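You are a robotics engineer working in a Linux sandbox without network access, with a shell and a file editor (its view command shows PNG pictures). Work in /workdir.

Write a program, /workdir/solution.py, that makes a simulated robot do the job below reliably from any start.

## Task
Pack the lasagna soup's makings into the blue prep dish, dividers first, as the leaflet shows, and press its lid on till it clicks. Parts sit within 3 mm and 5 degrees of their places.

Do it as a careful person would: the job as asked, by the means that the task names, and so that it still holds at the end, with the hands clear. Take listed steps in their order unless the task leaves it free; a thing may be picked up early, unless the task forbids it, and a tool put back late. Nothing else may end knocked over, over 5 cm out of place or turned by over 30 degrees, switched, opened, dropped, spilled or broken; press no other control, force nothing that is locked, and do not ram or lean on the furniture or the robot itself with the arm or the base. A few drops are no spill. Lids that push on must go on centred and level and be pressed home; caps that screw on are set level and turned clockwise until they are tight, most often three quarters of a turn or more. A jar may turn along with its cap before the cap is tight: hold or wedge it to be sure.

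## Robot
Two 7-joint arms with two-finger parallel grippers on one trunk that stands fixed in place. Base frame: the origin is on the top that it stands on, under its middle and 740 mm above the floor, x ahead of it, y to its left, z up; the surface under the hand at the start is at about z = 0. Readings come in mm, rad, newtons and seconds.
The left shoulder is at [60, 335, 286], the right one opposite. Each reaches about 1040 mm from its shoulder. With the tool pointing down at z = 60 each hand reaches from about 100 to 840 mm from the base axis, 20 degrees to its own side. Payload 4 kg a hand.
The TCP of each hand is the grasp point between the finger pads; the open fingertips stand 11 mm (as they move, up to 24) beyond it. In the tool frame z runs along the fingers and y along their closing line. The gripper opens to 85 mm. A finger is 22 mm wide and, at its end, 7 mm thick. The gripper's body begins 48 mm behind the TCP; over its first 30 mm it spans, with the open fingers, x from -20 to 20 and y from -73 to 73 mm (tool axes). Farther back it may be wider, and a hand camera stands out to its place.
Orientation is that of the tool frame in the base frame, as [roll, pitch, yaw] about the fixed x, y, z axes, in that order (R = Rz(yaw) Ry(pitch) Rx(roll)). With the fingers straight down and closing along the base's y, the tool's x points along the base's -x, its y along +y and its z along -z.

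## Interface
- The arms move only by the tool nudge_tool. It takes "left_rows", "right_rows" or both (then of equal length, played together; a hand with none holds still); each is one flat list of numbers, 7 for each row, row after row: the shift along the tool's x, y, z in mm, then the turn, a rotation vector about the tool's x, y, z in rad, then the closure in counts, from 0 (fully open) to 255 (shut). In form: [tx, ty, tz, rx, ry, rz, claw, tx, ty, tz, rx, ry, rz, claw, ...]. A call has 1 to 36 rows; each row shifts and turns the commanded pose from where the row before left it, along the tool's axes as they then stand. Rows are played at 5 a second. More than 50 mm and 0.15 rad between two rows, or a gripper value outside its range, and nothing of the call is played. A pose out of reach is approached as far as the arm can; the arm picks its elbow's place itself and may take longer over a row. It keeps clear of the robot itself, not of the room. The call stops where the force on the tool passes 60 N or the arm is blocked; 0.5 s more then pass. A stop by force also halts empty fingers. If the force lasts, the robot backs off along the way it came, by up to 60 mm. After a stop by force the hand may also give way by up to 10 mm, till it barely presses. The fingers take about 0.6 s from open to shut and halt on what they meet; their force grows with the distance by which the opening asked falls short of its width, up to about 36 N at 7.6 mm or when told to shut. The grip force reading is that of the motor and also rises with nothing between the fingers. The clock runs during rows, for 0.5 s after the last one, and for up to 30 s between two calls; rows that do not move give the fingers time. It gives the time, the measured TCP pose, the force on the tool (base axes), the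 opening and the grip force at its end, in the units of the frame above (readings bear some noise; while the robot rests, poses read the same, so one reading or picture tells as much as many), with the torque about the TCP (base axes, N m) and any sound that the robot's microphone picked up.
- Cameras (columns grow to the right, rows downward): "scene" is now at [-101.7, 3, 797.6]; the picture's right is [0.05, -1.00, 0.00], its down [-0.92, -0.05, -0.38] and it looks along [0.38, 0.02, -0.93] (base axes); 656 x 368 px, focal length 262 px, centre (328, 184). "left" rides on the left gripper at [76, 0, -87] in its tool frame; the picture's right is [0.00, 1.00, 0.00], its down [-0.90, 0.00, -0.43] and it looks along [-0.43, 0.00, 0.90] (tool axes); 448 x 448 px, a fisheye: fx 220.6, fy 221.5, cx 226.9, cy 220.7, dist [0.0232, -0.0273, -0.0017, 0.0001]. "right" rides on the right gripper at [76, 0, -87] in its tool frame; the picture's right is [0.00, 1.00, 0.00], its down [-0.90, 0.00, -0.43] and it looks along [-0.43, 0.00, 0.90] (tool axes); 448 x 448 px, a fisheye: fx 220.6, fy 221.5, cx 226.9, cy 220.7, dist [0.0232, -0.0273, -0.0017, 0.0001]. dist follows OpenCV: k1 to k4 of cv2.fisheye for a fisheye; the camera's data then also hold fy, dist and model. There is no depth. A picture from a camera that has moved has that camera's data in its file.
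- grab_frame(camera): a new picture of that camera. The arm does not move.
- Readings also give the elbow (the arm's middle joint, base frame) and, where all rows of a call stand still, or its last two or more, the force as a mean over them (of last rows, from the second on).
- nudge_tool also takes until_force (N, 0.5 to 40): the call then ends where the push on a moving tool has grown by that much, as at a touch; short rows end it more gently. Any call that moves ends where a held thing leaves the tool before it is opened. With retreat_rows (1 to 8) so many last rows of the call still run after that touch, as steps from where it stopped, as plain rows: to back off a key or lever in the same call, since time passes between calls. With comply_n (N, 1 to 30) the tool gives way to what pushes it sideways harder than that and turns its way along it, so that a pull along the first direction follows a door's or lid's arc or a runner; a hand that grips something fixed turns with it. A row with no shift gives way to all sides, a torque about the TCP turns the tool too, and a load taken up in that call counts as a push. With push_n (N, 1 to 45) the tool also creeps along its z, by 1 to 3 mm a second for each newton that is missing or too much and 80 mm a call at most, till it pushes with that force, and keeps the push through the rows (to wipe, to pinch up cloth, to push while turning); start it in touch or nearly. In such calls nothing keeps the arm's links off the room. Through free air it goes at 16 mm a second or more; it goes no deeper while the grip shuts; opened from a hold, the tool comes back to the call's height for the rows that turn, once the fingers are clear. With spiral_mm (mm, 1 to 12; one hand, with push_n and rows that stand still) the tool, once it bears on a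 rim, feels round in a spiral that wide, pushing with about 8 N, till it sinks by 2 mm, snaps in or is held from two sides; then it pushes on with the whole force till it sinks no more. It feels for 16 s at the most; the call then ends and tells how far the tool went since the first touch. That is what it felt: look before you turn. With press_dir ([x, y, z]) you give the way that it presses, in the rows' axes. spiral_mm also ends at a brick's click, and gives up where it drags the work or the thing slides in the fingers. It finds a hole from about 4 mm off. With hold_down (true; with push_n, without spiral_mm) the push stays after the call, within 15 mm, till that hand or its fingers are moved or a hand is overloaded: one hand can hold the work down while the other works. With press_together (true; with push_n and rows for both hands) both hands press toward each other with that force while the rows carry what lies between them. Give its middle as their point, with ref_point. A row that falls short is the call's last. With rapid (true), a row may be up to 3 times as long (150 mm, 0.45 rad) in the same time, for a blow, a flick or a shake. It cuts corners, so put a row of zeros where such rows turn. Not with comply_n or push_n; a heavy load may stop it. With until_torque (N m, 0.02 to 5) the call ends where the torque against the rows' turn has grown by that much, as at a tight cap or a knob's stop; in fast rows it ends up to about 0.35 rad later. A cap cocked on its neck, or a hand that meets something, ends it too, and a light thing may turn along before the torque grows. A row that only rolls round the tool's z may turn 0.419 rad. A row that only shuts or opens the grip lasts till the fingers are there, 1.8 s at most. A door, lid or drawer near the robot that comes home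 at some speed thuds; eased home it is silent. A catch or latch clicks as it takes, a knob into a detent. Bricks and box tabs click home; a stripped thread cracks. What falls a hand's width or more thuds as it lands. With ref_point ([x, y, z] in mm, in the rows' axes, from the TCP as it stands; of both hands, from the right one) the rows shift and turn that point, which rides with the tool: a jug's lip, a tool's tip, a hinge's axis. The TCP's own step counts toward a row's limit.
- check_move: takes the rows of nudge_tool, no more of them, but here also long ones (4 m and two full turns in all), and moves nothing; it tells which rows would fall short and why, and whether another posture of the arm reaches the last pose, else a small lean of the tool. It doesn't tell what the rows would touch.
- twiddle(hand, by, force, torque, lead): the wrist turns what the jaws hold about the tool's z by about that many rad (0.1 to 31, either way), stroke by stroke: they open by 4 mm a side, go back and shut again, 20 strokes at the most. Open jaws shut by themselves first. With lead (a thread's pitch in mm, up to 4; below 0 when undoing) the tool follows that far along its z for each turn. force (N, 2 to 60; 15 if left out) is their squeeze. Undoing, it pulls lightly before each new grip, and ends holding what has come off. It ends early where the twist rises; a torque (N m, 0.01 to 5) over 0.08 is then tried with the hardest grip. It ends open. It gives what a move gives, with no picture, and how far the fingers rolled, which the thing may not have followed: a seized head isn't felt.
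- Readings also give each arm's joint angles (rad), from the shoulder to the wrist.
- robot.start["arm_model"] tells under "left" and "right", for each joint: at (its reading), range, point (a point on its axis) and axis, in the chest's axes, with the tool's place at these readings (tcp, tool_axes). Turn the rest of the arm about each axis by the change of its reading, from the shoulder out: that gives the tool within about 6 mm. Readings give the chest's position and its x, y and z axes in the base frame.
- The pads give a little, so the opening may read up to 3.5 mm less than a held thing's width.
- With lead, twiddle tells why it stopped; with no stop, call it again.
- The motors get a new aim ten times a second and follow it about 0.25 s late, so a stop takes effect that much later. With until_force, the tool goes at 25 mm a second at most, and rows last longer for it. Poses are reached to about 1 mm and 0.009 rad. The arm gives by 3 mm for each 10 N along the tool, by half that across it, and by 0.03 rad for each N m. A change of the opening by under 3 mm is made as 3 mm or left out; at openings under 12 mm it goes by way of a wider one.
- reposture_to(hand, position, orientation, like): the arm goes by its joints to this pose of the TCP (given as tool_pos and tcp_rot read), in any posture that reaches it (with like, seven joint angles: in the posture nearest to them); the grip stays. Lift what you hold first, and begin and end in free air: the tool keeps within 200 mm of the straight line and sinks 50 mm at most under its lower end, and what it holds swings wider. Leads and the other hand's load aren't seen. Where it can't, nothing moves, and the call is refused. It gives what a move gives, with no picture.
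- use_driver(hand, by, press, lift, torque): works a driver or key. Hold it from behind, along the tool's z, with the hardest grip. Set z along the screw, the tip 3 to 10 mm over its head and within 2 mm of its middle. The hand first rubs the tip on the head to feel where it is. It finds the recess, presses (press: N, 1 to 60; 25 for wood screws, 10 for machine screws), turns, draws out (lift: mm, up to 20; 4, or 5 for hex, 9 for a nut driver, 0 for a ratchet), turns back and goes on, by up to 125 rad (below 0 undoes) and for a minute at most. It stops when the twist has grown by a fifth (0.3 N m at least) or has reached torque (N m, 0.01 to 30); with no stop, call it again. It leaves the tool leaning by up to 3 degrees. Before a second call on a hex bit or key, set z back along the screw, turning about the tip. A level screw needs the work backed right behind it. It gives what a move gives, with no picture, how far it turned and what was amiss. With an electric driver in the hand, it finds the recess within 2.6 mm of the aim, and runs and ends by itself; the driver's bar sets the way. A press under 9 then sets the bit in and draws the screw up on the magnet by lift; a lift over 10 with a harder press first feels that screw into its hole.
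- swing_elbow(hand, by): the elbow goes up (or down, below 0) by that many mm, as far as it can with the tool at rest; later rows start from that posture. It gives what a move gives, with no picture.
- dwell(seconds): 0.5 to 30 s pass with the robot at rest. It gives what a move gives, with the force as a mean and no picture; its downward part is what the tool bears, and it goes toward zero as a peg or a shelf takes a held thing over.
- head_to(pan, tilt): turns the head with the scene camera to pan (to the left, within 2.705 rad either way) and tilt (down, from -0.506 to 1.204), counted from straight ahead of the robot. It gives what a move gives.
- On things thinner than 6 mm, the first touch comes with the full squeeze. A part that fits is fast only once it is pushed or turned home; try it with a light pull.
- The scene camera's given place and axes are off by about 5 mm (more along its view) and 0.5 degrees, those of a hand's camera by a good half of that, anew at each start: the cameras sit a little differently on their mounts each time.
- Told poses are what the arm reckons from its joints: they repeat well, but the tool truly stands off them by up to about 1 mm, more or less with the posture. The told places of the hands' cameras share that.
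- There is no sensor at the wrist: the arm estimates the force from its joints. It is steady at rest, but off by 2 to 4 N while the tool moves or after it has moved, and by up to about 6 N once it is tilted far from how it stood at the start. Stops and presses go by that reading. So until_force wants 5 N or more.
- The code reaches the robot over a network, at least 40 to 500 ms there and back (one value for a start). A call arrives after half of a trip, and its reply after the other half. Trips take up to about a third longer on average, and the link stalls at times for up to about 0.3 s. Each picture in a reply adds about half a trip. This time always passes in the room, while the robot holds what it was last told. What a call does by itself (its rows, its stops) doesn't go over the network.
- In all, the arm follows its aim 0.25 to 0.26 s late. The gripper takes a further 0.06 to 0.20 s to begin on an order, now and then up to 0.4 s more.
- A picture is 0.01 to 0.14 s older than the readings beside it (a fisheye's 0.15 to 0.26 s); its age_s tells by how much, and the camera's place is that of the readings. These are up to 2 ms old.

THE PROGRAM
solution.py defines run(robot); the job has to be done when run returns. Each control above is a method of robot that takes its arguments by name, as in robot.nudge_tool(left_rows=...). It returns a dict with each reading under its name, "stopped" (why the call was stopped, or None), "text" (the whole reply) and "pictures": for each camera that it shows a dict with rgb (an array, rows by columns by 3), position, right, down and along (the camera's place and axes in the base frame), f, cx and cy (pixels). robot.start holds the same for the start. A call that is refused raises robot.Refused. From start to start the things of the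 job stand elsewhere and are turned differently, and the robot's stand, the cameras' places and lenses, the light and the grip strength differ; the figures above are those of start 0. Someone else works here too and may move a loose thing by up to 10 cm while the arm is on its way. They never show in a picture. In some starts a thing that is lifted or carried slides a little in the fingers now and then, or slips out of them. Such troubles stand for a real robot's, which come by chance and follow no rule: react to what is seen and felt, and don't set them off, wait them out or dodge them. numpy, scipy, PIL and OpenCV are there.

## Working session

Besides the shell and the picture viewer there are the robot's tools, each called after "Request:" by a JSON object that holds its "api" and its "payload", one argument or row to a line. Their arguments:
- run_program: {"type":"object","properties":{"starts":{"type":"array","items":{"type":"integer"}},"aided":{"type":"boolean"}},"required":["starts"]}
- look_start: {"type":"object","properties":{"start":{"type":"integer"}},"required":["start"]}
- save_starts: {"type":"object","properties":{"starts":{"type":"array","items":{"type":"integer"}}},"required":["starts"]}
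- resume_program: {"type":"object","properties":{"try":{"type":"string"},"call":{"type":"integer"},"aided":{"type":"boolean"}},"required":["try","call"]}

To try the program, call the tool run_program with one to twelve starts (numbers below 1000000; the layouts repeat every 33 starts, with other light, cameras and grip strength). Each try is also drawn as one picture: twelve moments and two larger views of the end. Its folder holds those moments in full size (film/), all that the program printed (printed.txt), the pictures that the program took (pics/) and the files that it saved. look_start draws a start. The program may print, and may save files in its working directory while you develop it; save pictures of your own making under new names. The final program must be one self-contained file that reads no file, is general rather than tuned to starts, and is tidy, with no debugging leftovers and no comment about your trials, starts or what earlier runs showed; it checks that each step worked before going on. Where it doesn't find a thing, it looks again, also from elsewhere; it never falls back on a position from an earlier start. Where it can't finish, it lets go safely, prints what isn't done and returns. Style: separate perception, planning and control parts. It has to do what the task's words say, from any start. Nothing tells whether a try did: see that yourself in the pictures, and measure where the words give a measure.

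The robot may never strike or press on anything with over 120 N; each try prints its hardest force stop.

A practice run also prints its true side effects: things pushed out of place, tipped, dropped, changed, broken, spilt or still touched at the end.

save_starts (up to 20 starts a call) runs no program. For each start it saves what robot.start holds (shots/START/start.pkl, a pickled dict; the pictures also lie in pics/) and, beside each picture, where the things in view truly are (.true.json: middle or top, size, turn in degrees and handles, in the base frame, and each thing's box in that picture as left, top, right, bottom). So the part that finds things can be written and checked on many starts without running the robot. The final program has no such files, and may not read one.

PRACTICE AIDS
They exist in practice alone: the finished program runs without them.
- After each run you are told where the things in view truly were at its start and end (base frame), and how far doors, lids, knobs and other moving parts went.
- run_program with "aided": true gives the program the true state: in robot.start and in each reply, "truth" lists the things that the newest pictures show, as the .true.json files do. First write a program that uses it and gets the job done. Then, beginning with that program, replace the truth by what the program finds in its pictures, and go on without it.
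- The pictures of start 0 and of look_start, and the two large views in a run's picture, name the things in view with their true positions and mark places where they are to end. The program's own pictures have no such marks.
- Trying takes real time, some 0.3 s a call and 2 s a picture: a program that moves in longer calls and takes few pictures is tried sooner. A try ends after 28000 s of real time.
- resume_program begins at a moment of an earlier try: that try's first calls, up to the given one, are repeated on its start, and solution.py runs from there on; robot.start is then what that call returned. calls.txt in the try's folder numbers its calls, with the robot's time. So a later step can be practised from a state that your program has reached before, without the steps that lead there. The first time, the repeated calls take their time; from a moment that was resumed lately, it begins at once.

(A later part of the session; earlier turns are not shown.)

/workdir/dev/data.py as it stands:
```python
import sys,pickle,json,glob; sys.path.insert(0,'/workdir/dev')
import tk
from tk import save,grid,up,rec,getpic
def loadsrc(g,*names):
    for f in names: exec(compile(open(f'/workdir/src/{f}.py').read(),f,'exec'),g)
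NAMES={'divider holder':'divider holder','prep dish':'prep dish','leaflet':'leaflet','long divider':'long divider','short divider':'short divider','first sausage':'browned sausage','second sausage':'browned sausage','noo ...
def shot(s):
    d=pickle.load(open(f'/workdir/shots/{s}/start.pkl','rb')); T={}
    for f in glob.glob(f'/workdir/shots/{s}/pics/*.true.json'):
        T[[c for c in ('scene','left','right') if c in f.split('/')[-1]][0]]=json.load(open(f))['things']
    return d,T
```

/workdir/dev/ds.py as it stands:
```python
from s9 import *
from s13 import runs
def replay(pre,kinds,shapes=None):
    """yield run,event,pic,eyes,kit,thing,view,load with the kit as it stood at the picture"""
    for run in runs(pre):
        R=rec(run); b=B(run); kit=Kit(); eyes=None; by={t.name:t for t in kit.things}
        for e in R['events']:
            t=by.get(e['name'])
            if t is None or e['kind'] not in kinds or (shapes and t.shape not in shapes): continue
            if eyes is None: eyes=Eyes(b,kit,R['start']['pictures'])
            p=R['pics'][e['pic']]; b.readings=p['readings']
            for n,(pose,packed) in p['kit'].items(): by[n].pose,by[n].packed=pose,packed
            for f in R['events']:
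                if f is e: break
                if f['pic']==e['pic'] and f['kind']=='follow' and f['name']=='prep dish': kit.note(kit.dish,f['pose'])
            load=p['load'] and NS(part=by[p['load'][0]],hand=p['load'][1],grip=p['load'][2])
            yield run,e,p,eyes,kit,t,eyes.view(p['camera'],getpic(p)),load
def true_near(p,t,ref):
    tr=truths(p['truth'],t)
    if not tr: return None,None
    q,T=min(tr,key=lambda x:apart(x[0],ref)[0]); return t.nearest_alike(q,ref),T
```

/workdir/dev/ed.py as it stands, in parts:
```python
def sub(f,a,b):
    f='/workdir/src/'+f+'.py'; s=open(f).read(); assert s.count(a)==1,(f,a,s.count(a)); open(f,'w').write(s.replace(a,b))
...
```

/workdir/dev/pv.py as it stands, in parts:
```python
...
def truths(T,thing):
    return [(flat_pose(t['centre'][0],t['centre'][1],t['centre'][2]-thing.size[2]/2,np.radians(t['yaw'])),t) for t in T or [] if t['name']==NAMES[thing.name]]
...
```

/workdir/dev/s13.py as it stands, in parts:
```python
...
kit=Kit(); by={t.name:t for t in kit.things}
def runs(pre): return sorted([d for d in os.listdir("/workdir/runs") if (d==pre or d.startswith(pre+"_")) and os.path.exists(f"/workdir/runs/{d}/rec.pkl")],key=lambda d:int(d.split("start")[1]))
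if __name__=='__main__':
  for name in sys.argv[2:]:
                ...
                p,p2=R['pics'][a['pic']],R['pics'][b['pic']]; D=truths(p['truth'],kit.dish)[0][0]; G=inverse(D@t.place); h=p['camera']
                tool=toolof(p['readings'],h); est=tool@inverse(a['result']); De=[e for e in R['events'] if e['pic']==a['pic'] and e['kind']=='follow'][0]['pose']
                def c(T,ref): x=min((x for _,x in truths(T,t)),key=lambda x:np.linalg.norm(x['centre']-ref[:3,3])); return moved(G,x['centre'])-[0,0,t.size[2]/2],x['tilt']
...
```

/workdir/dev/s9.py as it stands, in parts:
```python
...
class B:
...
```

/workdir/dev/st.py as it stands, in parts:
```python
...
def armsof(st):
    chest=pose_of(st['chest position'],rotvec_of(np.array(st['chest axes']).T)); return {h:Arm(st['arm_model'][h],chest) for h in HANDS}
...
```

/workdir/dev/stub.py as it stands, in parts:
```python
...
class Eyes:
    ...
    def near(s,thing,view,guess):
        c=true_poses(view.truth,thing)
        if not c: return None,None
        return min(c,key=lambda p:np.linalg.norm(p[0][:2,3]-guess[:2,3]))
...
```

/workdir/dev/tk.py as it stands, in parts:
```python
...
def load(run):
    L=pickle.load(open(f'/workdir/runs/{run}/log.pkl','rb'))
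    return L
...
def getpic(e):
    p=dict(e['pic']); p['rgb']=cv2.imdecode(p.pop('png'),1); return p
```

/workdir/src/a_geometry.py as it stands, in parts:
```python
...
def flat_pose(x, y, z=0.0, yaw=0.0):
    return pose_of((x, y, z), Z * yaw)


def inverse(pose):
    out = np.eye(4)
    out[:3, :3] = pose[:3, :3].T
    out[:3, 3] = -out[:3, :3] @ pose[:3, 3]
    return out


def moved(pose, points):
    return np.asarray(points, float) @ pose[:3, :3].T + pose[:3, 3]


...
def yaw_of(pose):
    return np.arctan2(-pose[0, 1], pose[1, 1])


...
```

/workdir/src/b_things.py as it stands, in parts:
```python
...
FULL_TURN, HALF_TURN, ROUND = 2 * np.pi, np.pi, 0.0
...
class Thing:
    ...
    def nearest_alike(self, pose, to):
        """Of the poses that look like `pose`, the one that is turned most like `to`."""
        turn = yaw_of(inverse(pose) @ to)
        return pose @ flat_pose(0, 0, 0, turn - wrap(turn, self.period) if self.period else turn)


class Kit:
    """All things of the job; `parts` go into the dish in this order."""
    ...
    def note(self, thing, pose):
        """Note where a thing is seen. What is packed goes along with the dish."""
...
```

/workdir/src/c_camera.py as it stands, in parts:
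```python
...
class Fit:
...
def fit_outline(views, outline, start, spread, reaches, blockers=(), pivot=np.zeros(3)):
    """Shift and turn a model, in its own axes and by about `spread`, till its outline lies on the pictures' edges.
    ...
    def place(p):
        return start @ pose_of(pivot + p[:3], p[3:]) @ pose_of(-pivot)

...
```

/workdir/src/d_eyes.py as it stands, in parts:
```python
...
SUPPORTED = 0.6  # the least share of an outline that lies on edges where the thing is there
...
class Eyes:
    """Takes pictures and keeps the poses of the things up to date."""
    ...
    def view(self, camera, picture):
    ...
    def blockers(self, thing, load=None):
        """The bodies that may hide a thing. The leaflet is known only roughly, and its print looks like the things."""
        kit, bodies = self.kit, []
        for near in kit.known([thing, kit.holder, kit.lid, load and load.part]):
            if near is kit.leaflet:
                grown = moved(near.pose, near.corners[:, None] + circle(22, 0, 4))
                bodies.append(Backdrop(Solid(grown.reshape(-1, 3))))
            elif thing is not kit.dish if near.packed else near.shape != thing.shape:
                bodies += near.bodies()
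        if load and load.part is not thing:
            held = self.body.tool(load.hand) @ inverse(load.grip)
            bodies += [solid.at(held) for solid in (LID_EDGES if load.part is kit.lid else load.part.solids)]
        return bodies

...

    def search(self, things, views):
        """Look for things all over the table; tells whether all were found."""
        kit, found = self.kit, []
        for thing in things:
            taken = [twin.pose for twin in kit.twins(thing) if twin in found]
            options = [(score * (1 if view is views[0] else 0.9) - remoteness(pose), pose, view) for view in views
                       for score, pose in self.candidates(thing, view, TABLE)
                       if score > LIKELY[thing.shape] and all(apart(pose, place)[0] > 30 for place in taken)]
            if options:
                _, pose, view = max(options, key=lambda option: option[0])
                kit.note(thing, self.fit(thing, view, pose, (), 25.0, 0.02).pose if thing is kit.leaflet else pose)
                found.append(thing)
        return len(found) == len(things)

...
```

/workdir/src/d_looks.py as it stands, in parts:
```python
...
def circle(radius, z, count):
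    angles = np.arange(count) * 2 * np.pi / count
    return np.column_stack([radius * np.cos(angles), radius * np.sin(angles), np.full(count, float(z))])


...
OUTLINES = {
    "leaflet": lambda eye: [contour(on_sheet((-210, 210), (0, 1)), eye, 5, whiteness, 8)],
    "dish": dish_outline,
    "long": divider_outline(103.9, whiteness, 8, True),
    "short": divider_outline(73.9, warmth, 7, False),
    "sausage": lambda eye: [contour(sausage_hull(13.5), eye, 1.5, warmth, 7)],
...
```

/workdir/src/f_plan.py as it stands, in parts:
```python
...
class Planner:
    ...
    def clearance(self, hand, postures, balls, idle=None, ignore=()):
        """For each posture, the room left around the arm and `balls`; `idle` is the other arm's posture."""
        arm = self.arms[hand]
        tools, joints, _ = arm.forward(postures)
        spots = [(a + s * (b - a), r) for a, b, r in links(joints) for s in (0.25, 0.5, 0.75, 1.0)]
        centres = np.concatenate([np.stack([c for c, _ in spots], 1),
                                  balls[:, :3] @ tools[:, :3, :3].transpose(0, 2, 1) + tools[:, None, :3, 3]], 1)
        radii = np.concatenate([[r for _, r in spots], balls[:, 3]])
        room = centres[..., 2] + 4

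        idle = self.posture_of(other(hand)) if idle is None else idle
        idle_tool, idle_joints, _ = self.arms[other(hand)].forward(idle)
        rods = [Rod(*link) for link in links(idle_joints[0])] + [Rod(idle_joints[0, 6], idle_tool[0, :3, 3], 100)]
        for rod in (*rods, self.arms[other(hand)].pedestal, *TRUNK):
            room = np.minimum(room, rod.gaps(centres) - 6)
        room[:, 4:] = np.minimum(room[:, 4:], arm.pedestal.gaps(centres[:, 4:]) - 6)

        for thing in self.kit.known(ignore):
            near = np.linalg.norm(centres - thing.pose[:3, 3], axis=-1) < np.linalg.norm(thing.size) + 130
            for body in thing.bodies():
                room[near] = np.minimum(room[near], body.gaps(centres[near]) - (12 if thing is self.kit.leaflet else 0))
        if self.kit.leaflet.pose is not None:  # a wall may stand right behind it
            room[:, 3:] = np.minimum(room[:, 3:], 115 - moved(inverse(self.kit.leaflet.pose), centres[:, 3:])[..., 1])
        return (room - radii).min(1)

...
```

```bash
cd /workdir/dev; cat s9.py s13.py | head -60; cat > q3.py <<'EOF'
from ds import *
import multiprocessing as mp
def job(run):
    R=rec(run); b=B(run); kit=Kit()
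    T=[t for t in R['start'].get('truth',[]) if t['name']=='leaflet']
    if not T or not R['pics'] or R['pics'][0]['camera']!='scene': return None
    t=T[0]; b.readings=R['start']; eyes=Eyes(b,kit,R['start']['pictures'])
    p=R['pics'][0]; b.readings=p['readings']; views=[eyes.view('scene',getpic(p)),*eyes.first_views]
    if not eyes.search([kit.leaflet],views): return run,None
    P0=kit.leaflet.pose; TP=flat_pose(*t['centre'][:2],0,np.radians(t['yaw'])); out=[]
    def err(P):
        P=replace(kit.leaflet,period=HALF_TURN).nearest_alike(TP,P0),P
        d=inverse(P[1])@P[0]; c=moved(d,kit.leaflet.corners)-kit.leaflet.corners
        return d[0,3],d[1,3],np.degrees(yaw_of(d)),np.abs(c[:,1]).max()
    out.append(err(P0)+(0,0))
    for vs in (views[2:],views[1:],views,views[:2]):
        f=fit_outline(vs,OUTLINES['leaflet'],P0,(25,25,0.02,0,0,0.1),(14,10,7,4,3,2))
        out.append(err(f.pose)+(f.support,f.seen))
    return run,np.array(out)
if __name__=='__main__':
    rs=[r for pre in sys.argv[1:] for r in runs(pre)]
    with mp.Pool(4) as P: res=[r for r in P.map(job,rs,1) if r]
    for run,o in res:
        print(run[-12:],' | '.join('%3.0f %3.0f %4.1f %.1f %.1f'%(x[0],x[1],x[2],x[4],x[5]) for x in o) if o is not None else None)
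    A=np.array([o for _,o in res if o is not None]); print(A.mean(0).round(1),A.std(0).round(1),np.abs(A).max(0).round(1),sep='\n')
EOF
python q3.py 041 042 044 045 048
```

```text
from pv import *
class B:
    def __init__(s,run): R=rec(run); s.arms=armsof(R['start']); s.readings=R['start']
    def tool(s,h): return toolof(s.readings,h)
    def posture(s,h): return np.array(s.readings[h+'_joint angles'])
    def gap(s,h): return s.readings[h+'_finger_gap']
from types import SimpleNamespace as NS
def states(kinds,shapes=None,runs=RUNS):
    for run in runs:
        R=rec(run); b=B(run); kit=Kit(); eyes=Eyes(b,kit,R['start']['pictures']); by={t.name:t for t in kit.things}; done=set()
        for e in R['events']:
            t=by[e['name']]
            if e['kind'] not in kinds or (shapes and t.shape not in shapes) or (e['pic'],t.name) in done: continue
            done.add((e['pic'],t.name)); p=R['pics'][e['pic']]; b.readings=p['readings']
            for n,(pose,packed) in p['kit'].items(): by[n].pose,by[n].packed=pose,packed
            load=p['load'] and NS(part=by[p['load'][0]],hand=p['load'][1],grip=p['load'][2])
            yield run,e,p,eyes,kit,t,eyes.view(p['camera'],getpic(p)),load
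if __name__=='__main__':
    E={}
    for run,e,p,eyes,kit,t,v,load in states(['follow'],sys.argv[1:]):
        tr=truths(p['truth'],t)
        if not tr: continue
        t0=time.time(); c=eyes.candidates(t,v,around(e['guess'],130),load); dt=time.time()-t0
        def err(q): return min(np.linalg.norm((q-x)[:2,3]) for x,_ in tr)
        good=[x for x in c if err(x[1])<10]; bad=[x for x in c if err(x[1])>35]
        if not good: print('MISS',run,e['pic'],t.name,[(round(s,2),round(err(q))) for s,q in c]); continue
        f=eyes.fit(t,v,good[0][1],eyes.blockers(t,v,load))
        if err(f.pose)>2.5 or f.support<.6: print('off',run,e['pic'],t.name,round(err(good[0][1]),1),round(err(f.pose),1),round(f.support,2),round(f.seen,2))
        fb=eyes.fit(t,v,bad[0][1],eyes.blockers(t,v,load)) if bad else None
        E.setdefault(t.shape+('+'+load.part.shape if load else ''),[]).append([good[0][0],bad[0][0] if bad else 0,err(good[0][1]),err(f.pose),f.support,f.seen,fb.support if fb else 0,dt])
    for k,a in E.items(): a=np.array(a); print(k,len(a),'min',a.min(0),'max',a.max(0))
from pv import *
import os
kit=Kit(); by={t.name:t for t in kit.things}
def runs(pre): return sorted([d for d in os.listdir("/workdir/runs") if (d==pre or d.startswith(pre+"_")) and os.path.exists(f"/workdir/runs/{d}/rec.pkl")],key=lambda d:int(d.split("start")[1]))
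if __name__=='__main__':
  for name in sys.argv[2:]:
    t=by[name]; print(name)
    for run in runs(sys.argv[1]):
        R=rec(run); ev=[e for e in R['events'] if e['name']==name]
        for a,b in zip(ev,ev[1:]):
            if a['kind']=='measure_grip' and b['kind']=='measure_in_dish' and a['result'] is not None:
                p,p2=R['pics'][a['pic']],R['pics'][b['pic']]; D=truths(p['truth'],kit.dish)[0][0]; G=inverse(D@t.place); h=p['camera']
                tool=toolof(p['readings'],h); est=tool@inverse(a['result']); De=[e for e in R['events'] if e['pic']==a['pic'] and e['kind']=='follow'][0]['pose']
                def c(T,ref): x=min((x for _,x in truths(T,t)),key=lambda x:np.linalg.norm(x['centre']-ref[:3,3])); return moved(G,x['centre'])-[0,0,t.size[2]/2],x['tilt']
                rel=[(kw,r) for n,kw,r in R['calls'][p['call']:p2['call']] if n=='nudge_tool']
                print(run[-7:],h[0],'cam',np.sign((G@tool)[0,0]),'grip',a['result'][:3,3].round(1),'est',(moved(inverse(De@t.place)@est,[0,0,t.size[2]/2])-[0,0,t.size[2]/2]).round(1),'true',c(p['truth'],est)[0].round(1),c(p['truth'],est)[1],'low',c(rel[1][1]['truth'],est)[0].round(1),'end',c(p2['truth'],D@t.place)[0][:2].round(1),'seen',None if b['result'] is None else (G@b['result'])[:3,3].round(1))
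041_start34  11  14  0.3 0.0 0.0 |  -1  -2  0.0 1.0 0.5 |  -0  -2  0.1 0.7 0.5 |  -0  -2  0.1 0.4 0.6 |  12  14  0.3 0.9 0.7
041_start35  -1  -6 -0.1 0.0 0.0 |  -1   2  0.0 0.8 0.5 |  -1   0  0.4 0.8 0.5 |  -1  -2  0.0 0.7 0.6 |  -0  -6 -0.0 0.6 0.8
041_start36 -15  -9  0.2 0.0 0.0 |  -1  -0  0.2 1.0 0.6 |  -1  -0  0.2 0.6 0.6 |  -1  -0  0.3 0.4 0.7 | -14 -10  0.2 0.7 0.9
041_start38  -1 -14  0.6 0.0 0.0 |  -0   0  0.1 0.8 0.5 |  -0   0  0.2 0.6 0.4 |  -0   0  0.1 0.5 0.6 |  -1 -14  0.1 0.7 0.6
041_start39   2   3  1.3 0.0 0.0 |   0   0  0.1 1.0 0.5 |   0   0  0.2 0.9 0.5 |   1   0  0.2 0.9 0.6 |   2   1  1.5 1.0 0.8
041_start40   4  -5 -0.0 0.0 0.0 |   1  -0 -0.7 0.8 0.5 |   3  -4 -0.6 0.7 0.6 |   4  -4 -0.4 0.7 0.7 |   4  -5 -0.1 0.8 0.9
042_start41   2  -6  0.3 0.0 0.0 |  -0   0 -0.5 0.8 0.6 |   0  -0 -0.5 0.6 0.6 |   1  -1 -0.2 0.6 0.7 |   1  -7  0.1 0.7 0.9
042_start42  12   2 -0.2 0.0 0.0 |  -1  -1  0.3 0.9 0.6 |  -1  -1  0.3 0.9 0.6 |  -0  -1  0.3 0.8 0.7 |  12   2 -0.3 0.9 0.8
042_start44   6 -16 -0.4 0.0 0.0 |  -1  -0 -0.3 1.0 0.6 |  -1  -0 -0.3 0.7 0.6 |  -1  -0 -0.4 0.5 0.7 |   6 -16 -0.3 1.0 0.8
042_start46   8 -13 -0.1 0.0 0.0 |  -3  -1  0.3 1.0 0.6 |  -3  -1  0.3 0.7 0.6 |  -2  -1  0.3 0.4 0.7 |   7 -13 -0.3 0.9 0.8
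042_start47   3  -9  0.7 0.0 0.0 |   0  -1 -0.3 1.0 0.5 |   0  -2 -0.5 0.8 0.5 |   1  -2 -0.5 0.7 0.6 |   3  -9  0.4 0.8 0.8
042_start48  12  -9 -0.7 0.0 0.0 |  -2  -2 -0.1 1.0 0.6 |  -2  -2 -0.1 0.7 0.5 |  -2  -2 -0.1 0.5 0.7 |  12  -9 -0.5 0.6 0.7
044_start49  -5  -7 -0.3 0.0 0.0 |   1  -1 -0.4 0.9 0.5 |  -4  -2 -0.4 0.7 0.5 |  -5  -4  0.3 0.8 0.6 |  -5  -7 -0.4 1.0 0.9
044_start50   0 -11  0.2 0.0 0.0 |   2  -2 -0.3 1.0 0.5 |   2  -3 -0.4 0.7 0.5 |   1  -3 -0.5 0.6 0.6 |   1 -11  0.3 0.8 0.8
044_start52  -3  -5  0.8 0.0 0.0 |  -1  -2  0.4 1.0 0.6 |  -1  -2  0.4 0.9 0.7 |  -2  -2  0.4 0.8 0.7 |  -4  -5  0.6 0.7 0.9
044_start53  -8   2  0.9 0.0 0.0 |  -0  -4 -0.0 0.7 0.5 |  -0  -1  0.6 0.7 0.6 |  -2   2  0.3 0.8 0.7 |  -5   1  0.9 0.9 0.9
044_start54  -3   6  0.3 0.0 0.0 |  -0  -2 -0.0 0.8 0.7 |  -0  -2 -0.1 0.7 0.7 |  -1  -2 -0.0 0.6 0.8 |  -2   6  0.2 0.7 0.9
044_start55   0 -16 -0.0 0.0 0.0 |  -0  -0  0.1 1.0 0.4 |  -0  -0  0.1 0.8 0.5 |  -0  -0  0.1 0.7 0.6 |   2 -16  0.1 0.6 0.8
044_start56   4  -6 -0.9 0.0 0.0 |  -1  -0 -0.5 0.9 0.5 |  -1  -2 -0.7 0.9 0.5 |   3  -4 -0.9 0.6 0.6 |   3  -6 -1.0 0.7 0.8
044_start57  -3  -9  0.3 0.0 0.0 |  -2  -3  0.2 1.0 0.6 |  -2  -3  0.2 0.8 0.6 |  -2  -3  0.3 0.7 0.7 |  -4  -9  0.2 0.7 0.8
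044_start58   3 -13  0.9 0.0 0.0 |  -1  -0 -0.1 0.8 0.7 |  -1  -0 -0.1 0.7 0.7 |  -0  -0 -0.1 0.5 0.8 |   2 -15  0.9 0.8 0.9
044_start63  -1 -15  0.0 0.0 0.0 |  -0  -1  0.2 0.8 0.6 |  -1  -2  0.2 0.6 0.7 |  -1  -2  0.3 0.5 0.8 |   1 -15  0.3 0.7 0.9
044_start165   5 -12  0.5 0.0 0.0 |  -1  -1  0.3 1.0 0.5 |  -1  -1  0.3 0.6 0.5 |   7  -1  0.4 0.5 0.6 |   5 -12  0.6 0.5 0.8
045_start39   1   3  1.6 0.0 0.0 |   0   0  0.1 1.0 0.5 |   0   0  0.2 0.9 0.5 |   1   0  0.2 0.9 0.7 |   1   1  1.7 1.0 0.8
045_start42  12   2 -0.2 0.0 0.0 |  -1  -1  0.3 0.9 0.6 |  -1  -1  0.3 0.9 0.6 |  -0  -1  0.3 0.8 0.7 |  12   2 -0.3 0.9 0.8
045_start59   6   1 -0.3 0.0 0.0 |   0  -1 -0.0 0.9 0.6 |   1  -1 -0.1 0.9 0.6 |   1  -1 -0.1 0.9 0.7 |   6  -0 -0.1 1.0 0.8
045_start60   6   0  0.1 0.0 0.0 |  -0  -1  0.3 1.0 0.6 |  -0  -1  0.3 1.0 0.5 |   0  -1  0.3 0.8 0.6 |   6   2  0.1 1.0 0.7
045_start61  -3  -3 -0.6 0.0 0.0 |   0  -1 -0.2 1.0 0.6 |   0  -2 -0.2 0.9 0.6 |  -0  -2 -0.1 0.9 0.7 |  -2  -4 -0.4 1.0 0.9
045_start62  10 -20  0.4 0.0 0.0 |   0  -2  0.4 1.0 0.5 |   0  -2  0.4 0.7 0.5 |   0  -1  0.4 0.4 0.6 |  11 -19  0.6 0.8 0.7
048_start300  -5  -9  0.1 0.0 0.0 |   0   0  0.1 0.9 0.6 |  -1   0  0.1 0.7 0.6 |  -4   0 -0.1 0.5 0.7 |  -4  -9  0.1 0.8 0.9
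048_start301  -8 -13 -0.1 0.0 0.0 |  -1  -1  0.1 1.0 0.4 |  -1  -1  0.1 0.7 0.4 |  -6  -2  0.8 0.5 0.6 |  -2 -16  0.9 0.6 0.7
048_start302   0  -9  0.1 0.0 0.0 |   1  -0 -0.2 0.8 0.6 |   1  -0 -0.2 0.6 0.6 |   1  -0 -0.2 0.6 0.7 |  -0  -9 -0.1 0.7 0.9
048_start303  -3 -12  0.8 0.0 0.0 |  -1   0 -0.0 1.0 0.5 |  -1   0  0.0 0.7 0.6 |  -2   0  0.1 0.6 0.7 |  -5 -13  0.7 0.7 0.9
048_start304  -5  -1 -0.1 0.0 0.0 |  -0  -0 -0.4 0.9 0.6 |  -0  -0 -0.4 0.9 0.6 |  -1  -0 -0.4 0.8 0.7 |  -4  -0 -0.2 0.8 0.9
048_start305  -1  -3  0.3 0.0 0.0 |  -0  -0 -0.4 1.0 0.6 |  -0  -1 -0.1 0.8 0.6 |  -1  -1 -0.0 0.8 0.7 |  -2  -3  0.2 0.7 0.9
048_start306  -5 -11  0.4 0.0 0.0 |  -1  -3  0.5 1.0 0.6 |  -1  -3  0.5 0.7 0.5 |  -1  -3  0.5 0.5 0.7 |  -5 -11  0.3 1.0 0.7
048_start307  22 -22 -1.9 0.0 0.0 |  -3  -2  0.3 0.9 0.5 |  -3  -2  0.4 0.8 0.5 |  -2  -2  0.3 0.7 0.6 |  22 -29  0.5 0.6 0.8
048_start308  -9 -23 -0.5 0.0 0.0 |  -0  -1 -0.5 0.8 0.6 |  -0  -1 -0.5 0.5 0.7 |  -1   0 -0.1 0.4 0.8 |  -3 -23 -0.5 0.6 0.9
048_start309  -2  -2  0.1 0.0 0.0 |  -3   0 -0.2 0.9 0.6 |  -3   0 -0.2 0.9 0.6 |  -2  -0 -0.2 0.9 0.7 |  -2  -1 -0.1 1.0 0.8
048_start310   8   0 -0.3 0.0 0.0 |  -1  -3  0.3 0.9 0.6 |  -1  -2  0.4 0.9 0.6 |  -1  -2  0.3 0.8 0.7 |   8   0 -0.3 1.0 0.8
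[[ 1.5 -6.9  0.1 10.1  0.   0. ]
 [-0.5 -0.9 -0.   2.   0.9  0.6]
 [-0.6 -1.1  0.   2.2  0.8  0.6]
 [-0.5 -1.2  0.1  2.4  0.7  0.7]
 [ 1.9 -7.3  0.2 10.3  0.8  0.8]]
[[7.  7.8 0.6 6.5 0.  0. ]
 [1.  1.1 0.3 1.1 0.1 0.1]
 [1.2 1.  0.3 1.3 0.1 0.1]
 [2.1 1.3 0.3 1.6 0.2 0.1]
 [6.6 8.3 0.5 6.8 0.1 0.1]]
[[22.  23.3  1.9 28.6  0.   0. ]
 [ 2.6  3.7  0.7  4.5  1.   0.7]
 [ 4.2  3.6  0.7  5.7  1.   0.7]
 [ 7.2  4.4  0.9  7.8  0.9  0.8]
 [22.3 29.4  1.7 31.4  1.   0.9]]
```

```bash
cd /workdir/dev; cat ed.py; cat > e1.py <<'EOF'
from ed import *
sub('d_eyes','''                kit.note(thing, self.fit(thing, view, pose, (), 25.0, 0.02).pose if thing is kit.leaflet else pose)
''','''                kit.note(thing, self.fit_leaflet(views, view, pose) if thing is kit.leaflet else pose)
''')
sub('d_eyes','''    def search(self, things, views):''','''    def fit_leaflet(self, views, view, guess):
        """The leaflet's pose by the edges of its page. The hands' cameras, being nearer, have the last word."""
        rough = self.fit(self.kit.leaflet, view, guess, (), 25.0, 0.02).pose
        fit = fit_outline([near for near in views if near.tool is not None], OUTLINES["leaflet"], rough,
                          (25, 25, 0.02, 0, 0, 0.1), (14, 10, 7, 4, 3, 2))
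        return fit.pose if fit.support > SUPPORTED else rough

    def search(self, things, views):''')
sub('d_eyes','''The leaflet is known only roughly, and its print looks like the things.''','''The leaflet's print looks like the things, so it spoils what is before it.''')
sub('d_eyes','circle(22, 0, 4)','circle(15, 0, 4)')
sub('f_plan','(12 if thing is self.kit.leaflet else 0)','(10 if thing is self.kit.leaflet else 0)')
EOF
python e1.py; awk 'length>120' ../src/*.py; cat pv.py | head -30; sed -n 1,30p lf2.py
```

```text
def sub(f,a,b):
    f='/workdir/src/'+f+'.py'; s=open(f).read(); assert s.count(a)==1,(f,a,s.count(a)); open(f,'w').write(s.replace(a,b))
def cut(f,a,b,new=''):
    f='/workdir/src/'+f+'.py'; s=open(f).read(); i=s.index(a); j=s.index(b,i) if b else len(s); open(f,'w').write(s[:i]+new+s[j:])
        """The bodies that may hide a thing. The leaflet's print looks like the things, so it spoils what is before it."""
from data import *
import time
loadsrc(globals(),'a_geometry','b_things','c_camera','d_looks','e_arm')
np.set_printoptions(precision=2,suppress=True,linewidth=200)
a=0.445; M0=np.eye(4); M0[:3,:3]=np.column_stack([[0,1,0],[-np.cos(a),0,-np.sin(a)],[-np.sin(a),0,np.cos(a)]]); M0[:3,3]=[76.3,0,-87.3]
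RUNS=['018_start0','018_start8']+[f'024_start{s}' for s in range(100,106)]
def toolof(r,h): return pose_of(r[h+'_tool_pos'],Rotation.from_euler('xyz',r[h+'_tcp_rot']).as_rotvec())
def armsof(st):
    chest=pose_of(st['chest position'],rotvec_of(np.array(st['chest axes']).T)); return {h:Arm(st['arm_model'][h],chest) for h in HANDS}
def parts(arms,r,cam):
    out=list(TRUNK[:1])+([] if cam=='scene' else TRUNK[1:])
    for h in HANDS:
        t,j,_=arms[h].forward(np.array(r[h+'_joint angles'])); out+=[arms[h].pedestal]
        if h==cam: out+=[s.at(toolof(r,h)) for s in gripper_solids(r[h+'_finger_gap'])]
        else: out+=[Rod(*l) for l in links(j[0])]+[Rod(j[0,6],t[0,:3,3],50)]
    return out
def truths(T,thing):
    return [(flat_pose(t['centre'][0],t['centre'][1],t['centre'][2]-thing.size[2]/2,np.radians(t['yaw'])),t) for t in T or [] if t['name']==NAMES[thing.name]]
loadsrc(globals(),'d_eyes')
_M={}
def mounts(run):
    R=rec(run)
    if run not in _M: _M[run]={h:measure_mount(R['start']['pictures'][h],R['start'][h+'_finger_gap']) for h in HANDS},armsof(R['start'])
    return _M[run]
def getview(run,i):
    R=rec(run); p=R['pics'][i]; h=p['camera']; r=p['readings']; mo,arms=mounts(run)
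    if h=='scene': return View(getpic(p),None,parts(arms,r,h))
    T=toolof(r,h); return View(getpic(p),T@mo[h],parts(arms,r,h),T)
def overlay(v,outline,pose,bl=(),f=4,reach=2,crop=True,gain=1.):
    im=up(255*(v.rgb*gain/255).clip(0,1)**.8,f).clip(0,255).astype(np.uint8).copy(); U=[]
from loc import *
for run,e,eyes,kit,t,views,spot,T in cases([sys.argv[1]],sys.argv[2:3]):
    if len(sys.argv)>3 and e['pic']!=int(sys.argv[3]): continue
    area=around(spot,50); print(run,e['pic'],spot[:3,3],T[0]['centre'],T[0]['tilt'])
    c=eyes.loose_candidates(t,views,area,4,ATTITUDES[t.shape],LIFTS)[:8]; ims=[]
    c+=[(0,kit.goal(t))]
    fits=[]
    for s,g in c:
        f=eyes.fit_freely(t,views,g); fits.append(f); print('%.2f'%s,'guess',np.round(miss(t,g,T)),'fit',np.round(miss(t,f.pose,T)),'sup %.2f seen %.2f ov %.1f'%(f.support,f.seen,kit.overlap(t,f.pose)))
    f=min(fits,key=lambda f:miss(t,f.pose,T)[0]+abs(np.subtract(*miss(t,f.pose,T)[1:]))/5)
    save('a',grid([overlay(v,LOOSE_OUTLINES[t.shape],f.pose,eyes.blockers(t)+eyes.backdrops(t),f=6) for v in views],3))
```

```bash
cd /workdir/dev; cat > e2.py <<'EOF'
from ed import *
sub('d_eyes','''The bodies that may hide a thing. The leaflet's print looks like the things, so it spoils what is before it.''','''The bodies that may hide a thing. The leaflet's print looks like the things: it spoils what is before it.''')
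EOF
python e2.py; awk 'length>120' ../src/*.py
cat > q4.py <<'EOF'
from ds import *
import multiprocessing as mp, pickle, json, glob
class B0(B):
    def __init__(s,st): s.arms=armsof(st); s.readings=st
def job(n):
    kit=Kit()
    if isinstance(n,int):
        st=pickle.load(open(f'/workdir/shots/{n}/start.pkl','rb')); b=B0(st)
        T=[t for f in glob.glob(f'/workdir/shots/{n}/**/*.true.json',recursive=True) for t in (lambda j:j if isinstance(j,list) else j.get('things',j))(json.load(open(f))) if t['name']=='leaflet']
        eyes=Eyes(b,kit,st['pictures']); views=eyes.first_views
    else:
        R=rec(n); b=B(n); T=[t for t in R['start'].get('truth',[]) if t['name']=='leaflet']; eyes=Eyes(b,kit,R['start']['pictures'])
        p=R['pics'][0]; b.readings=p['readings']; views=[eyes.view('scene',getpic(p)),*eyes.first_views]
    t=T[0]
    if not eyes.search([kit.leaflet],views): return n,None
    P0=kit.leaflet.pose; TP=flat_pose(*t['centre'][:2],0,np.radians(t['yaw']))
    d=inverse(P0)@replace(kit.leaflet,period=HALF_TURN).nearest_alike(TP,P0)
    return n,(round(d[0,3]),round(d[1,3]),round(np.degrees(yaw_of(d)),1))
if __name__=='__main__':
    with mp.Pool(4) as P: print(*P.map(job,list(range(33))+runs('048')+runs('044'),1))
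EOF
python q4.py
```

```text
(0, (-1, -1, np.float64(0.2))) (1, (-1, -1, np.float64(-0.1))) (2, (-2, -2, np.float64(-0.8))) (3, (0, 0, np.float64(0.1))) (4, (-1, -3, np.float64(0.3))) (5, (0, 0, np.float64(0.0))) (6, (-1, 0, np.float64(0.4))) (7, (-1, -2, np.float64(-0.3))) (8, (0, 0, np.float64(-0.4))) (9, (0, -1, np.float64(0.2))) (10, (1, -3, np.float64(0.1))) (11, (0, 0, np.float64(-0.6))) (12, (0, -1, np.float64(-0.3))) (13, (0, -2, np.float64(-0.1))) (14, (1, -1, np.float64(-0.4))) (15, (-2, -3, np.float64(-0.0))) (16, (1, -1, np.float64(-0.6))) (17, (1, -1, np.float64(0.2))) (18, (-2, 0, np.float64(-0.4))) (19, (-1, 0, np.float64(0.6))) (20, (1, -1, np.float64(0.4))) (21, (0, -2, np.float64(0.0))) (22, (-2, -2, np.float64(0.1))) (23, (-1, -1, np.float64(-0.3))) (24, (-3, -1, np.float64(0.3))) (25, (1, -2, np.float64(-0.3))) (26, (-1, -1, np.float64(0.3))) (27, (-2, -1, np.float64(0.4))) (28, (0, 1, np.float64(0.0))) (29, (0, -1, np.float64(0.5))) (30, (-2, -2, np.float64(0.1))) (31, (-1, 0, np.float64(0.3))) (32, (-2, -1, np.float64(-0.1))) ('048_start300', (0, 0, np.float64(0.1))) ('048_start301', (-1, -1, np.float64(0.1))) ('048_start302', (1, 0, np.float64(-0.2))) ('048_start303', (-1, 0, np.float64(-0.0))) ('048_start304', (0, 0, np.float64(-0.4))) ('048_start305', (0, 0, np.float64(-0.4))) ('048_start306', (-1, -3, np.float64(0.5))) ('048_start307', (-3, -2, np.float64(0.3))) ('048_start308', (0, -1, np.float64(-0.5))) ('048_start309', (-3, 0, np.float64(-0.2))) ('048_start310', (-1, -3, np.float64(0.3))) ('044_start49', (1, -1, np.float64(-0.4))) ('044_start50', (2, -2, np.float64(-0.3))) ('044_start52', (-1, -2, np.float64(0.4))) ('044_start53', (0, -4, np.float64(-0.0))) ('044_start54', (0, -2, np.float64(-0.0))) ('044_start55', (0, 0, np.float64(0.1))) ('044_start56',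 (-1, 0, np.float64(-0.5))) ('044_start57', (-2, -3, np.float64(0.2))) ('044_start58', (-1, 0, np.float64(-0.1))) ('044_start63', (0, -1, np.float64(0.2))) ('044_start165', (-1, -1, np.float64(0.3)))
```

```bash
cd /workdir; grep -h TRUE runs/04[4578]_*/printed.txt | cut -c1-200; cat dev/x21.py; cd dev; python x21.py 048 2>&1 | tail -40
```

```text
TRUE long(-1.0,0.2,0|0,0) shor(-0.2,0.2,0|0,1) saus(0.1,0.8,0|-1,0) saus(-0.1,-1.2,0|2,0) nood(0.7,-0.1,0|-1,0) onio(0.3,-0.2,0|0,0) spin(-0.2,1.2,0|0,0) lid(0.0,-0.0,0|-1,0)
TRUE long(1.0,0.2,0|0,0) shor(0.5,-0.8,0|0,0) saus(1.7,0.8,0|0,0) saus(0.7,-0.4,0|1,0) nood(0.9,0.9,0|1,0) onio(0.3,-0.4,0|0,0) spin(0.9,1.0,0|0,0) lid(0.0,0.0,0|0,0)
TRUE long(1.0,-0.1,0|0,0) shor(-0.2,-1.1,0|-0,0) saus(0.8,1.7,0|0,0) saus(0.4,-1.3,0|0,0) nood(-0.8,-0.4,0|-1,0) onio(1.0,0.0,0|0,0) spin(-0.3,-0.9,0|0,0) lid(0.0,0.0,0|0,0)
TRUE long(0.2,1.0,0|0,0) shor(0.7,-0.6,0|0,0) saus(0.9,0.3,0|-1,0) saus(0.4,0.9,0|0,0) nood(-1.0,1.2,0|0,0) onio(0.6,0.2,0|0,0) spin(0.8,-0.0,0|0,0) lid(0.0,0.0,0|0,0)
TRUE long(1.0,-0.1,0|0,0) shor(-0.2,-0.3,0|0,0) saus(0.1,-0.2,0|0,0) saus(0.8,0.4,0|0,0) nood(-1.4,2.1,0|2,0) onio(0.0,-0.1,0|0,0) spin(1.2,0.4,0|0,0) lid(0.0,0.0,0|0,0)
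TRUE long(-0.7,-0.7,0|0,0) shor(0.0,0.3,0|0,0) saus(-0.9,0.4,0|0,0) saus(-0.2,-0.8,0|-1,0) nood(-0.2,-1.6,0|1,0) onio(-0.2,-1.0,0|0,0) spin(0.8,1.0,0|0,0) lid(0.0,0.0,0|1,0)
TRUE long(0.0,-0.0,0|0,0) shor(-0.4,-0.1,0|0,0) saus(0.1,0.1,0|-1,0) saus(-0.2,0.0,0|-1,0) nood(-0.0,-1.0,0|-1,0) onio(0.4,-0.2,0|0,0) spin(-0.3,-0.4,0|0,0) lid(0.0,-0.0,0|0,0)
TRUE long(-1.0,-0.1,0|0,0) shor(0.1,-0.1,0|0,0) saus(-0.1,3.5,0|-1,0) saus(0.3,0.4,0|0,0) nood(-1.5,0.2,0|0,0) onio(1.2,-0.4,0|0,0) spin(-1.1,0.5,0|0,0) lid(0.0,-0.0,0|0,0)
TRUE long(0.0,0.0,0|0,0) shor(-1.0,0.0,0|0,1) saus(1.3,0.1,0|-1,0) saus(-0.1,0.8,0|0,0) nood(-1.8,-0.1,0|-1,0) onio(0.6,-0.1,0|0,0) spin(-0.3,-0.4,0|0,0) lid(0.0,0.0,0|0,0)
TRUE long(0.1,1.0,0|0,0) shor(0.4,-0.1,0|0,0) saus(0.6,0.5,0|0,0) saus(-0.3,-0.6,0|0,0) nood(0.5,-0.9,0|1,0) onio(-0.5,-0.1,0|0,0) spin(0.7,0.6,0|0,0) lid(1.0,-0.1,0|0,0)
TRUE long(0.0,-0.0,0|0,0) shor(0.8,-0.1,0|0,0) saus(0.5,0.4,-6|0,36) saus(-0.0,-0.2,0|-1,0) nood(1.6,-0.3,0|-1,0) onio(-0.1,-1.2,0|0,0) spin(-0.7,0.6,0|0,0) lid(0.0,-0.0,0|0,0)
TRUE long(0.0,0.0,0|0,0) shor(-0.7,0.4,0|0,0) saus(0.2,-0.1,-4|0,72) saus(1.0,-0.1,-4|0,72) nood(-0.6,-0.3,0|1,0) onio(3.5,10.1,-10|0,83) spin(143.2,136.4,-6|0,0) lid(-404.7,69.8,-50|-26,0)
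TRUE long(0.0,0.0,0|0,0) shor(1.3,-0.2,0|0,0) saus(0.0,0.2,-4|0,72) saus(-0.3,-0.3,0|0,0) nood(1.0,0.0,0|0,0) onio(0.2,-0.8,0|0,0) spin(0.6,-0.2,0|0,0) lid(0.0,0.0,0|0,0)
TRUE long(0.0,0.0,0|0,0) shor(-0.2,-0.1,0|-0,0) saus(-0.5,0.3,0|0,0) saus(-0.0,-0.9,-6|0,144) nood(1.0,1.7,0|0,0) onio(0.1,-1.1,0|0,0) spin(0.8,0.1,0|0,0) lid(0.0,0.0,0|0,0)
TRUE long(0.0,0.0,0|0,0) shor(0.4,0.4,0|0,0) saus(-0.2,1.3,0|0,0) saus(0.4,-0.4,0|0,0) nood(2.1,0.2,0|0,0) onio(-0.3,-0.5,0|0,0) spin(-1.4,-0.9,0|0,0) lid(0.0,0.0,0|0,0)
TRUE long(0.0,0.0,0|0,0) shor(0.1,-0.5,0|0,0) saus(0.1,0.1,0|0,0) saus(-0.5,-0.2,0|0,0) nood(0.1,-0.2,0|0,0) onio(0.4,-0.4,0|0,0) spin(0.6,-0.4,0|0,0) lid(0.0,0.0,0|0,0)
TRUE long(0.0,0.0,0|0,0) shor(0.8,-0.4,0|0,0) saus(0.4,-0.5,0|0,0) saus(1.7,0.2,0|1,0) nood(1.2,-0.7,0|0,0) onio(0.3,0.0,0|0,0) spin(-0.3,-0.8,0|0,0) lid(0.0,0.0,0|0,0)
TRUE long(-0.9,1.1,0|0,0) shor(0.5,0.9,0|-1,0) saus(1.8,-0.0,0|-1,0) saus(-1.8,2.1,0|-1,0) nood(-1.0,1.0,0|-1,0) onio(0.4,-0.3,0|0,0) spin(-0.3,0.9,0|0,0) lid(0.0,0.0,0|0,0)
TRUE long(1.0,-0.1,0|0,0) shor(0.8,-0.3,0|0,0) saus(2.6,1.0,0|0,0) saus(1.1,-0.0,0|0,0) nood(1.6,-2.4,0|0,0) onio(-1.2,0.4,0|0,0) spin(0.2,0.9,0|0,0) lid(-0.0,0.0,0|0,0)
TRUE long(0.0,0.0,0|0,0) shor(0.0,-0.0,0|0,0) saus(0.1,-0.3,0|0,0) saus(0.2,0.7,0|0,180) nood(1.3,0.7,0|-1,0) onio(0.9,0.1,0|0,0) spin(0.5,0.0,0|0,0) lid(0.0,0.0,0|0,0)
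TRUE long(-1.0,0.2,0|0,0) shor(-0.2,0.2,0|0,1) saus(1.1,0.5,0|-1,0) saus(0.4,0.8,0|0,0) nood(0.9,0.9,0|0,0) onio(-0.5,-0.7,0|0,0) spin(-0.2,1.2,0|0,0) lid(0.0,0.0,0|0,0)
TRUE long(-0.2,-1.0,0|0,0) shor(-1.2,0.4,0|0,1) saus(-0.1,-0.2,0|0,0) saus(1.4,0.5,0|-1,0) nood(-0.5,-0.8,0|0,0) onio(0.9,-1.0,0|0,0) spin(-0.6,-0.2,0|0,0) lid(0.0,0.0,0|-1,0)
TRUE long(0.0,0.0,0|0,0) shor(0.2,-0.1,0|0,0) saus(0.8,0.5,0|0,0) saus(1.2,-0.8,0|0,0) nood(-1.0,0.8,0|-1,0) onio(0.3,-0.2,0|0,0) spin(-0.2,0.5,0|0,0) lid(0.0,0.0,0|0,0)
TRUE long(-1.3,-0.6,0|0,0) shor(-0.1,0.6,0|0,1) saus(-0.0,0.4,0|0,0) saus(-0.4,-1.1,0|0,0) nood(-1.6,0.4,0|0,0) onio(-0.8,-0.6,0|0,0) spin(-0.1,0.4,0|0,0) lid(0.0,0.0,0|0,0)
TRUE long(-1.0,-0.2,0|0,0) shor(0.1,0.6,0|0,0) saus(0.0,0.2,0|0,0) saus(-0.3,-0.3,-4|0,72) nood(-0.9,-0.3,0|0,0) onio(-0.4,-1.6,0|0,0) spin(-1.0,1.0,0|0,0) lid(-0.0,0.0,0|0,0)
TRUE long(1.0,0.2,0|0,0) shor(-0.2,-0.6,0|0,0) saus(1.0,-0.1,0|-1,0) saus(0.1,0.2,0|0,0) nood(1.9,-1.6,0|-1,0) onio(1.7,0.1,0|0,0) spin(-0.8,-0.3,0|0,0) lid(0.0,0.0,0|0,0)
TRUE long(-0.8,-1.2,0|0,0) shor(-0.8,0.2,0|0,0) saus(-0.1,0.3,0|0,0) saus(0.5,0.7,0|0,0) nood(0.2,-0.7,0|0,0) onio(1.5,-1.5,0|0,0) spin(-1.2,1.1,0|0,0) lid(-0.0,-0.0,0|-1,0)
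TRUE long(0.0,0.0,0|0,0) shor(0.4,-0.1,0|0,0) saus(0.8,1.0,0|0,0) saus(1.1,-0.0,0|0,0) nood(-0.1,-2.1,0|0,0) onio(1.1,-1.1,0|0,0) spin(0.4,0.2,0|0,0) lid(0.0,0.0,0|0,0)
TRUE long(0.4,0.9,0|0,0) shor(1.0,-0.9,0|0,0) saus(1.0,-0.3,0|0,0) saus(1.7,-0.1,0|1,0) nood(1.8,1.2,0|0,0) onio(0.1,0.5,0|0,0) spin(0.2,0.6,0|0,0) lid(0.0,0.0,0|0,0)
from ds import *
np.set_printoptions(precision=1,suppress=True,linewidth=190)
for run in sys.argv[1:]:
  R=rec(run); by={t.name:t for t in Kit().things}
  for e in R['events']:
    if e['kind']=='measure_in_dish' and e['result'] is not None and 'divider' not in e['name']:
        p=R['pics'][e['pic']]; t=by[e['name']]; D=truths(p['truth'],by['prep dish'])[0][0]; q,T=true_near(p,t,e['result']); d=e['state']['prep dish'][0]
        print(run,e['pic'],e['name'],'meas',(inverse(d)@e['result'])[:2,3]-t.place[:2,3],'true',(inverse(D)@q)[:2,3]-t.place[:2,3],'dish err',(inverse(D)@d)[:2,3],np.degrees(yaw_of(inverse(D)@d)).round(1))
Traceback (most recent call last):
  File "/workdir/dev/x21.py", line 4, in <module>
    R=rec(run); by={t.name:t for t in Kit().things}
  File "/workdir/dev/tk.py", line 41, in rec
    R=pickle.load(open(f'/workdir/runs/{run}/rec.pkl','rb')); _C[run]=R
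                  ~~~~^^^^^^^^^^^^^^^^^^^^^^^^^^^^^^^^^^^^^
FileNotFoundError: [Errno 2] No such file or directory: '/workdir/runs/048/rec.pkl'
```

```bash
cd /workdir/dev; cat > q5.py <<'EOF'
from ds import *
import collections
np.set_printoptions(precision=2,suppress=True,linewidth=190)
E=collections.defaultdict(list); F=collections.defaultdict(list)
for run in [r for p in sys.argv[1:] for r in runs(p)]:
  R=rec(run); by={t.name:t for t in Kit().things}; first=set()
  for e in R['events']:
    if e['kind']=='measure_in_dish' and e['result'] is not None and 'state' in e:
        p=R['pics'][e['pic']]; t=by[e['name']]
        if not p['truth']: continue
        D=truths(p['truth'],by['prep dish'])[0][0]; q,T=true_near(p,t,e['result']); d=e['state']['prep dish'][0]
        if q is None: continue
        m=(inverse(d)@e['result'])[:2,3]-t.place[:2,3]; tr=(inverse(D)@q)[:2,3]-t.place[:2,3]
        last=p['readings']; z=min(last['left_tool_pos'][2],last['right_tool_pos'][2])
        E[t.shape,'hi' if z>148 else 'lo'].append([*(m-tr)])
        if t.name not in first: first.add(t.name); F[t.shape].append([*m,*tr,np.hypot(*m),np.hypot(*tr)])
for k,a in sorted(E.items()): a=np.array(a); print(k,len(a),'mean',a.mean(0),'std',a.std(0),'max',np.abs(a).max(0))
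for k,a in F.items():
    a=np.array(a); g=a[:,4]<5; print(k,len(a),'first meas mean',a[g,:4].mean(0),'std',a[g,:4].std(0),'n>1.9',(a[:,4]>1.9).sum(),'n>2.2',(a[:,4]>2.2).sum(),'true>3',(a[:,5]>3).sum())
EOF
python q5.py 041 042 043 044 045 047 048; python drags.py 044 045 047 048 2>&1 | tail -30
```

```text
('long', 'hi') 45 mean [0.09 0.11] std [0.6  0.55] max [1.53 1.12]
('long', 'lo') 43 mean [0.01 0.13] std [0.88 0.41] max [2.88 1.19]
('noodles', 'hi') 45 mean [ 0.21 -0.05] std [0.57 0.68] max [1.82 1.6 ]
('noodles', 'lo') 55 mean [-0.05  0.02] std [0.89 0.54] max [3.59 1.37]
('onion', 'hi') 45 mean [-0.18  0.02] std [0.67 0.75] max [1.48 1.65]
('onion', 'lo') 39 mean [0.23 0.45] std [0.64 0.81] max [1.56 1.85]
('sausage', 'hi') 90 mean [ 0.12 -0.16] std [0.57 1.09] max [1.67 4.59]
('sausage', 'lo') 111 mean [-0.02  0.11] std [0.79 1.09] max [2.1  3.81]
('short', 'hi') 45 mean [-0.17  0.02] std [0.56 0.44] max [1.49 1.06]
('short', 'lo') 42 mean [-0.03 -0.01] std [0.53 0.67] max [1.24 1.44]
('spinach', 'hi') 45 mean [0.01 0.01] std [0.57 0.71] max [1.72 1.65]
('spinach', 'lo') 39 mean [ 0.15 -0.29] std [0.54 0.76] max [1.3  2.55]
long 43 first meas mean [ 0.08  0.07  0.07 -0.07] std [0.86 0.29 0.59 0.35] n>1.9 1 n>2.2 0 true>3 0
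short 42 first meas mean [0.06 0.   0.09 0.01] std [0.35 0.   0.51 0.67] n>1.9 0 n>2.2 0 true>3 0
sausage 83 first meas mean [0.41 0.12 0.4  0.1 ] std [1.42 0.69 1.16 0.58] n>1.9 13 n>2.2 11 true>3 3
noodles 41 first meas mean [ 0.16  0.01  0.17 -0.11] std [1.53 1.17 1.22 1.28] n>1.9 16 n>2.2 9 true>3 2
onion 39 first meas mean [-0.05  0.13 -0.29 -0.32] std [0.73 0.57 0.76 0.81] n>1.9 1 n>2.2 0 true>3 0
spinach 38 first meas mean [-0.1  -0.18 -0.26  0.09] std [0.52 0.68 0.67 0.88] n>1.9 1 n>2.2 1 true>3 1
044_start49 sausage meas 4.3 0.6 true [3.6 0.3] -> true [ 0.7 -0.4] meas [0.5 1.6] fz 8.9
044_start49 noodles meas -2.   1.7 true [-1.3  1.4] -> true [-0.6 -1.5] meas [-1.2 -1.9] fz 10.3
044_start49 noodles meas -1.2 -1.9 true [-0.6 -1.5] -> true [0.9 0.9] meas [-0.4 -0. ] fz 7.1
044_start50 sausage meas 2.4 0.5 true [2.5 0.5] -> true [-0.5  0.7] meas [-0.4  2.3] fz 8.3
044_start50 sausage meas -0.4  2.3 true [-0.5  0.7] -> true [ 0.4 -1.3] meas [ 0.3 -1. ] fz 8.0
044_start55 sausage meas 0.4 4.5 true [0.7 1.1] -> true [ 1.9 -2.9] meas [ 1.6 -1.4] fz 7.3
044_start55 sausage meas  1.6 -1.4 true [ 1.9 -2.9] -> true [-0.2  0. ] meas [-0.7  1.8] fz 11.1
044_start56 sausage meas  0.8 -4.2 true [ 2.2 -0.4] -> true [0.9 3.6] meas [0.1 0.7] fz 7.6
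044_start58 sausage meas 4.4 0.9 true [3.8 0.1] -> true [ 0.7 -0.7] meas [ 0.3 -1.2] fz 7.4
045_start39 noodles meas -1.3 -2.  true [-2. -2.] -> true [-0.6 -0.3] meas [-0.4 -1. ] fz 5.8
Traceback (most recent call last):
  File "/workdir/dev/drags.py", line 12, in <module>
    e=ev[0]; c2=R['pics'][e['pic']]['call']
      ~~^^^
IndexError: list index out of range
```

```bash
cd /workdir/dev; cat mall.py; time python mall.py 041 042 043 044 045 047 048 2>&1 | tail -40
```

```text
from ds import *
out={}
for pre in sys.argv[1].split(','):
  for run,e,p,eyes,kit,t,view,load in replay(pre,['measure_in_dish'],sys.argv[2:]):
        r=eyes.measure_in_dish(t,view)
        if r is None: out.setdefault(t.shape+' none',[]).append((run,e['pic'])); continue
        q,T=true_near(p,t,r); D=truths(p['truth'],kit.dish)
        if q is None or not D: continue
        true=inverse(D[0][0])@q; m=inverse(kit.dish.pose)@r; d=(m-true)[:2,3]
        out.setdefault(t.shape,[]).append((*d,np.degrees(wrap(yaw_of(m)-yaw_of(true),np.pi)) if t.period else 0))
        if np.linalg.norm(d)>1.9: print(run,e['pic'],t.shape,d,'true',(true[:2,3]-t.place[:2,3]),'eye',moved(inverse(kit.dish.pose),view.eye).round())
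  tk._C.clear()
for k,v in out.items():
    if 'none' in k: print(k,v); continue
    v=np.array(v); print(k,len(v),v.mean(0),v.std(0),np.abs(v).max(0))
real	0m0.766s
user	0m0.801s
sys	0m0.144s
```

```bash
cd /workdir/dev; (python mall.py 041,042,043,047 sausage noodles > /tmp/m1.txt 2>&1 & python mall.py 044,045 sausage noodles > /tmp/m2.txt 2>&1 & python mall.py 048 sausage noodles > /tmp/m3.txt 2>&1 & wait); tail -n 20 /tmp/m?.txt
```

```text
==> /tmp/m1.txt <==
047_start200 34 noodles [ 3.59 -0.86] true [0.06 1.94] eye [ 69. -38. 198.]
sausage 72 [ 0.19 -0.03  0.03] [0.6  0.63 0.53] [1.89 1.48 1.24]
noodles 32 [ 0.47 -0.12 -0.01] [0.79 0.62 0.47] [3.59 1.37 1.07]
sausage none [('047_start200', 22)]

==> /tmp/m2.txt <==
044_start56 19 sausage [-1.5  -1.32] true [ 2.17 -0.37] eye [ 51.  54. 214.]
044_start63 47 noodles [ 1.82 -1.01] true [ 0.66 -0.61] eye [  0.  33. 252.]
sausage 77 [-0.11 -0.19  0.24] [0.62 0.53 0.49] [1.52 1.32 1.23]
noodles 38 [-0.11 -0.1   0.03] [0.68 0.55 0.43] [1.82 1.36 0.87]

==> /tmp/m3.txt <==
048_start301 84 noodles [-1.91 -0.33] true [-1.68 -0.41] eye [-175.  -40.  181.]
048_start308 43 sausage [1.13 1.64] true [-1.06 -0.41] eye [ -1. -28. 247.]
sausage 52 [-0.04 -0.1  -0.06] [0.61 0.62 0.48] [1.45 1.64 1.14]
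noodles 30 [-0.13  0.22 -0.04] [0.69 0.62 0.58] [1.91 1.6  1.54]
```

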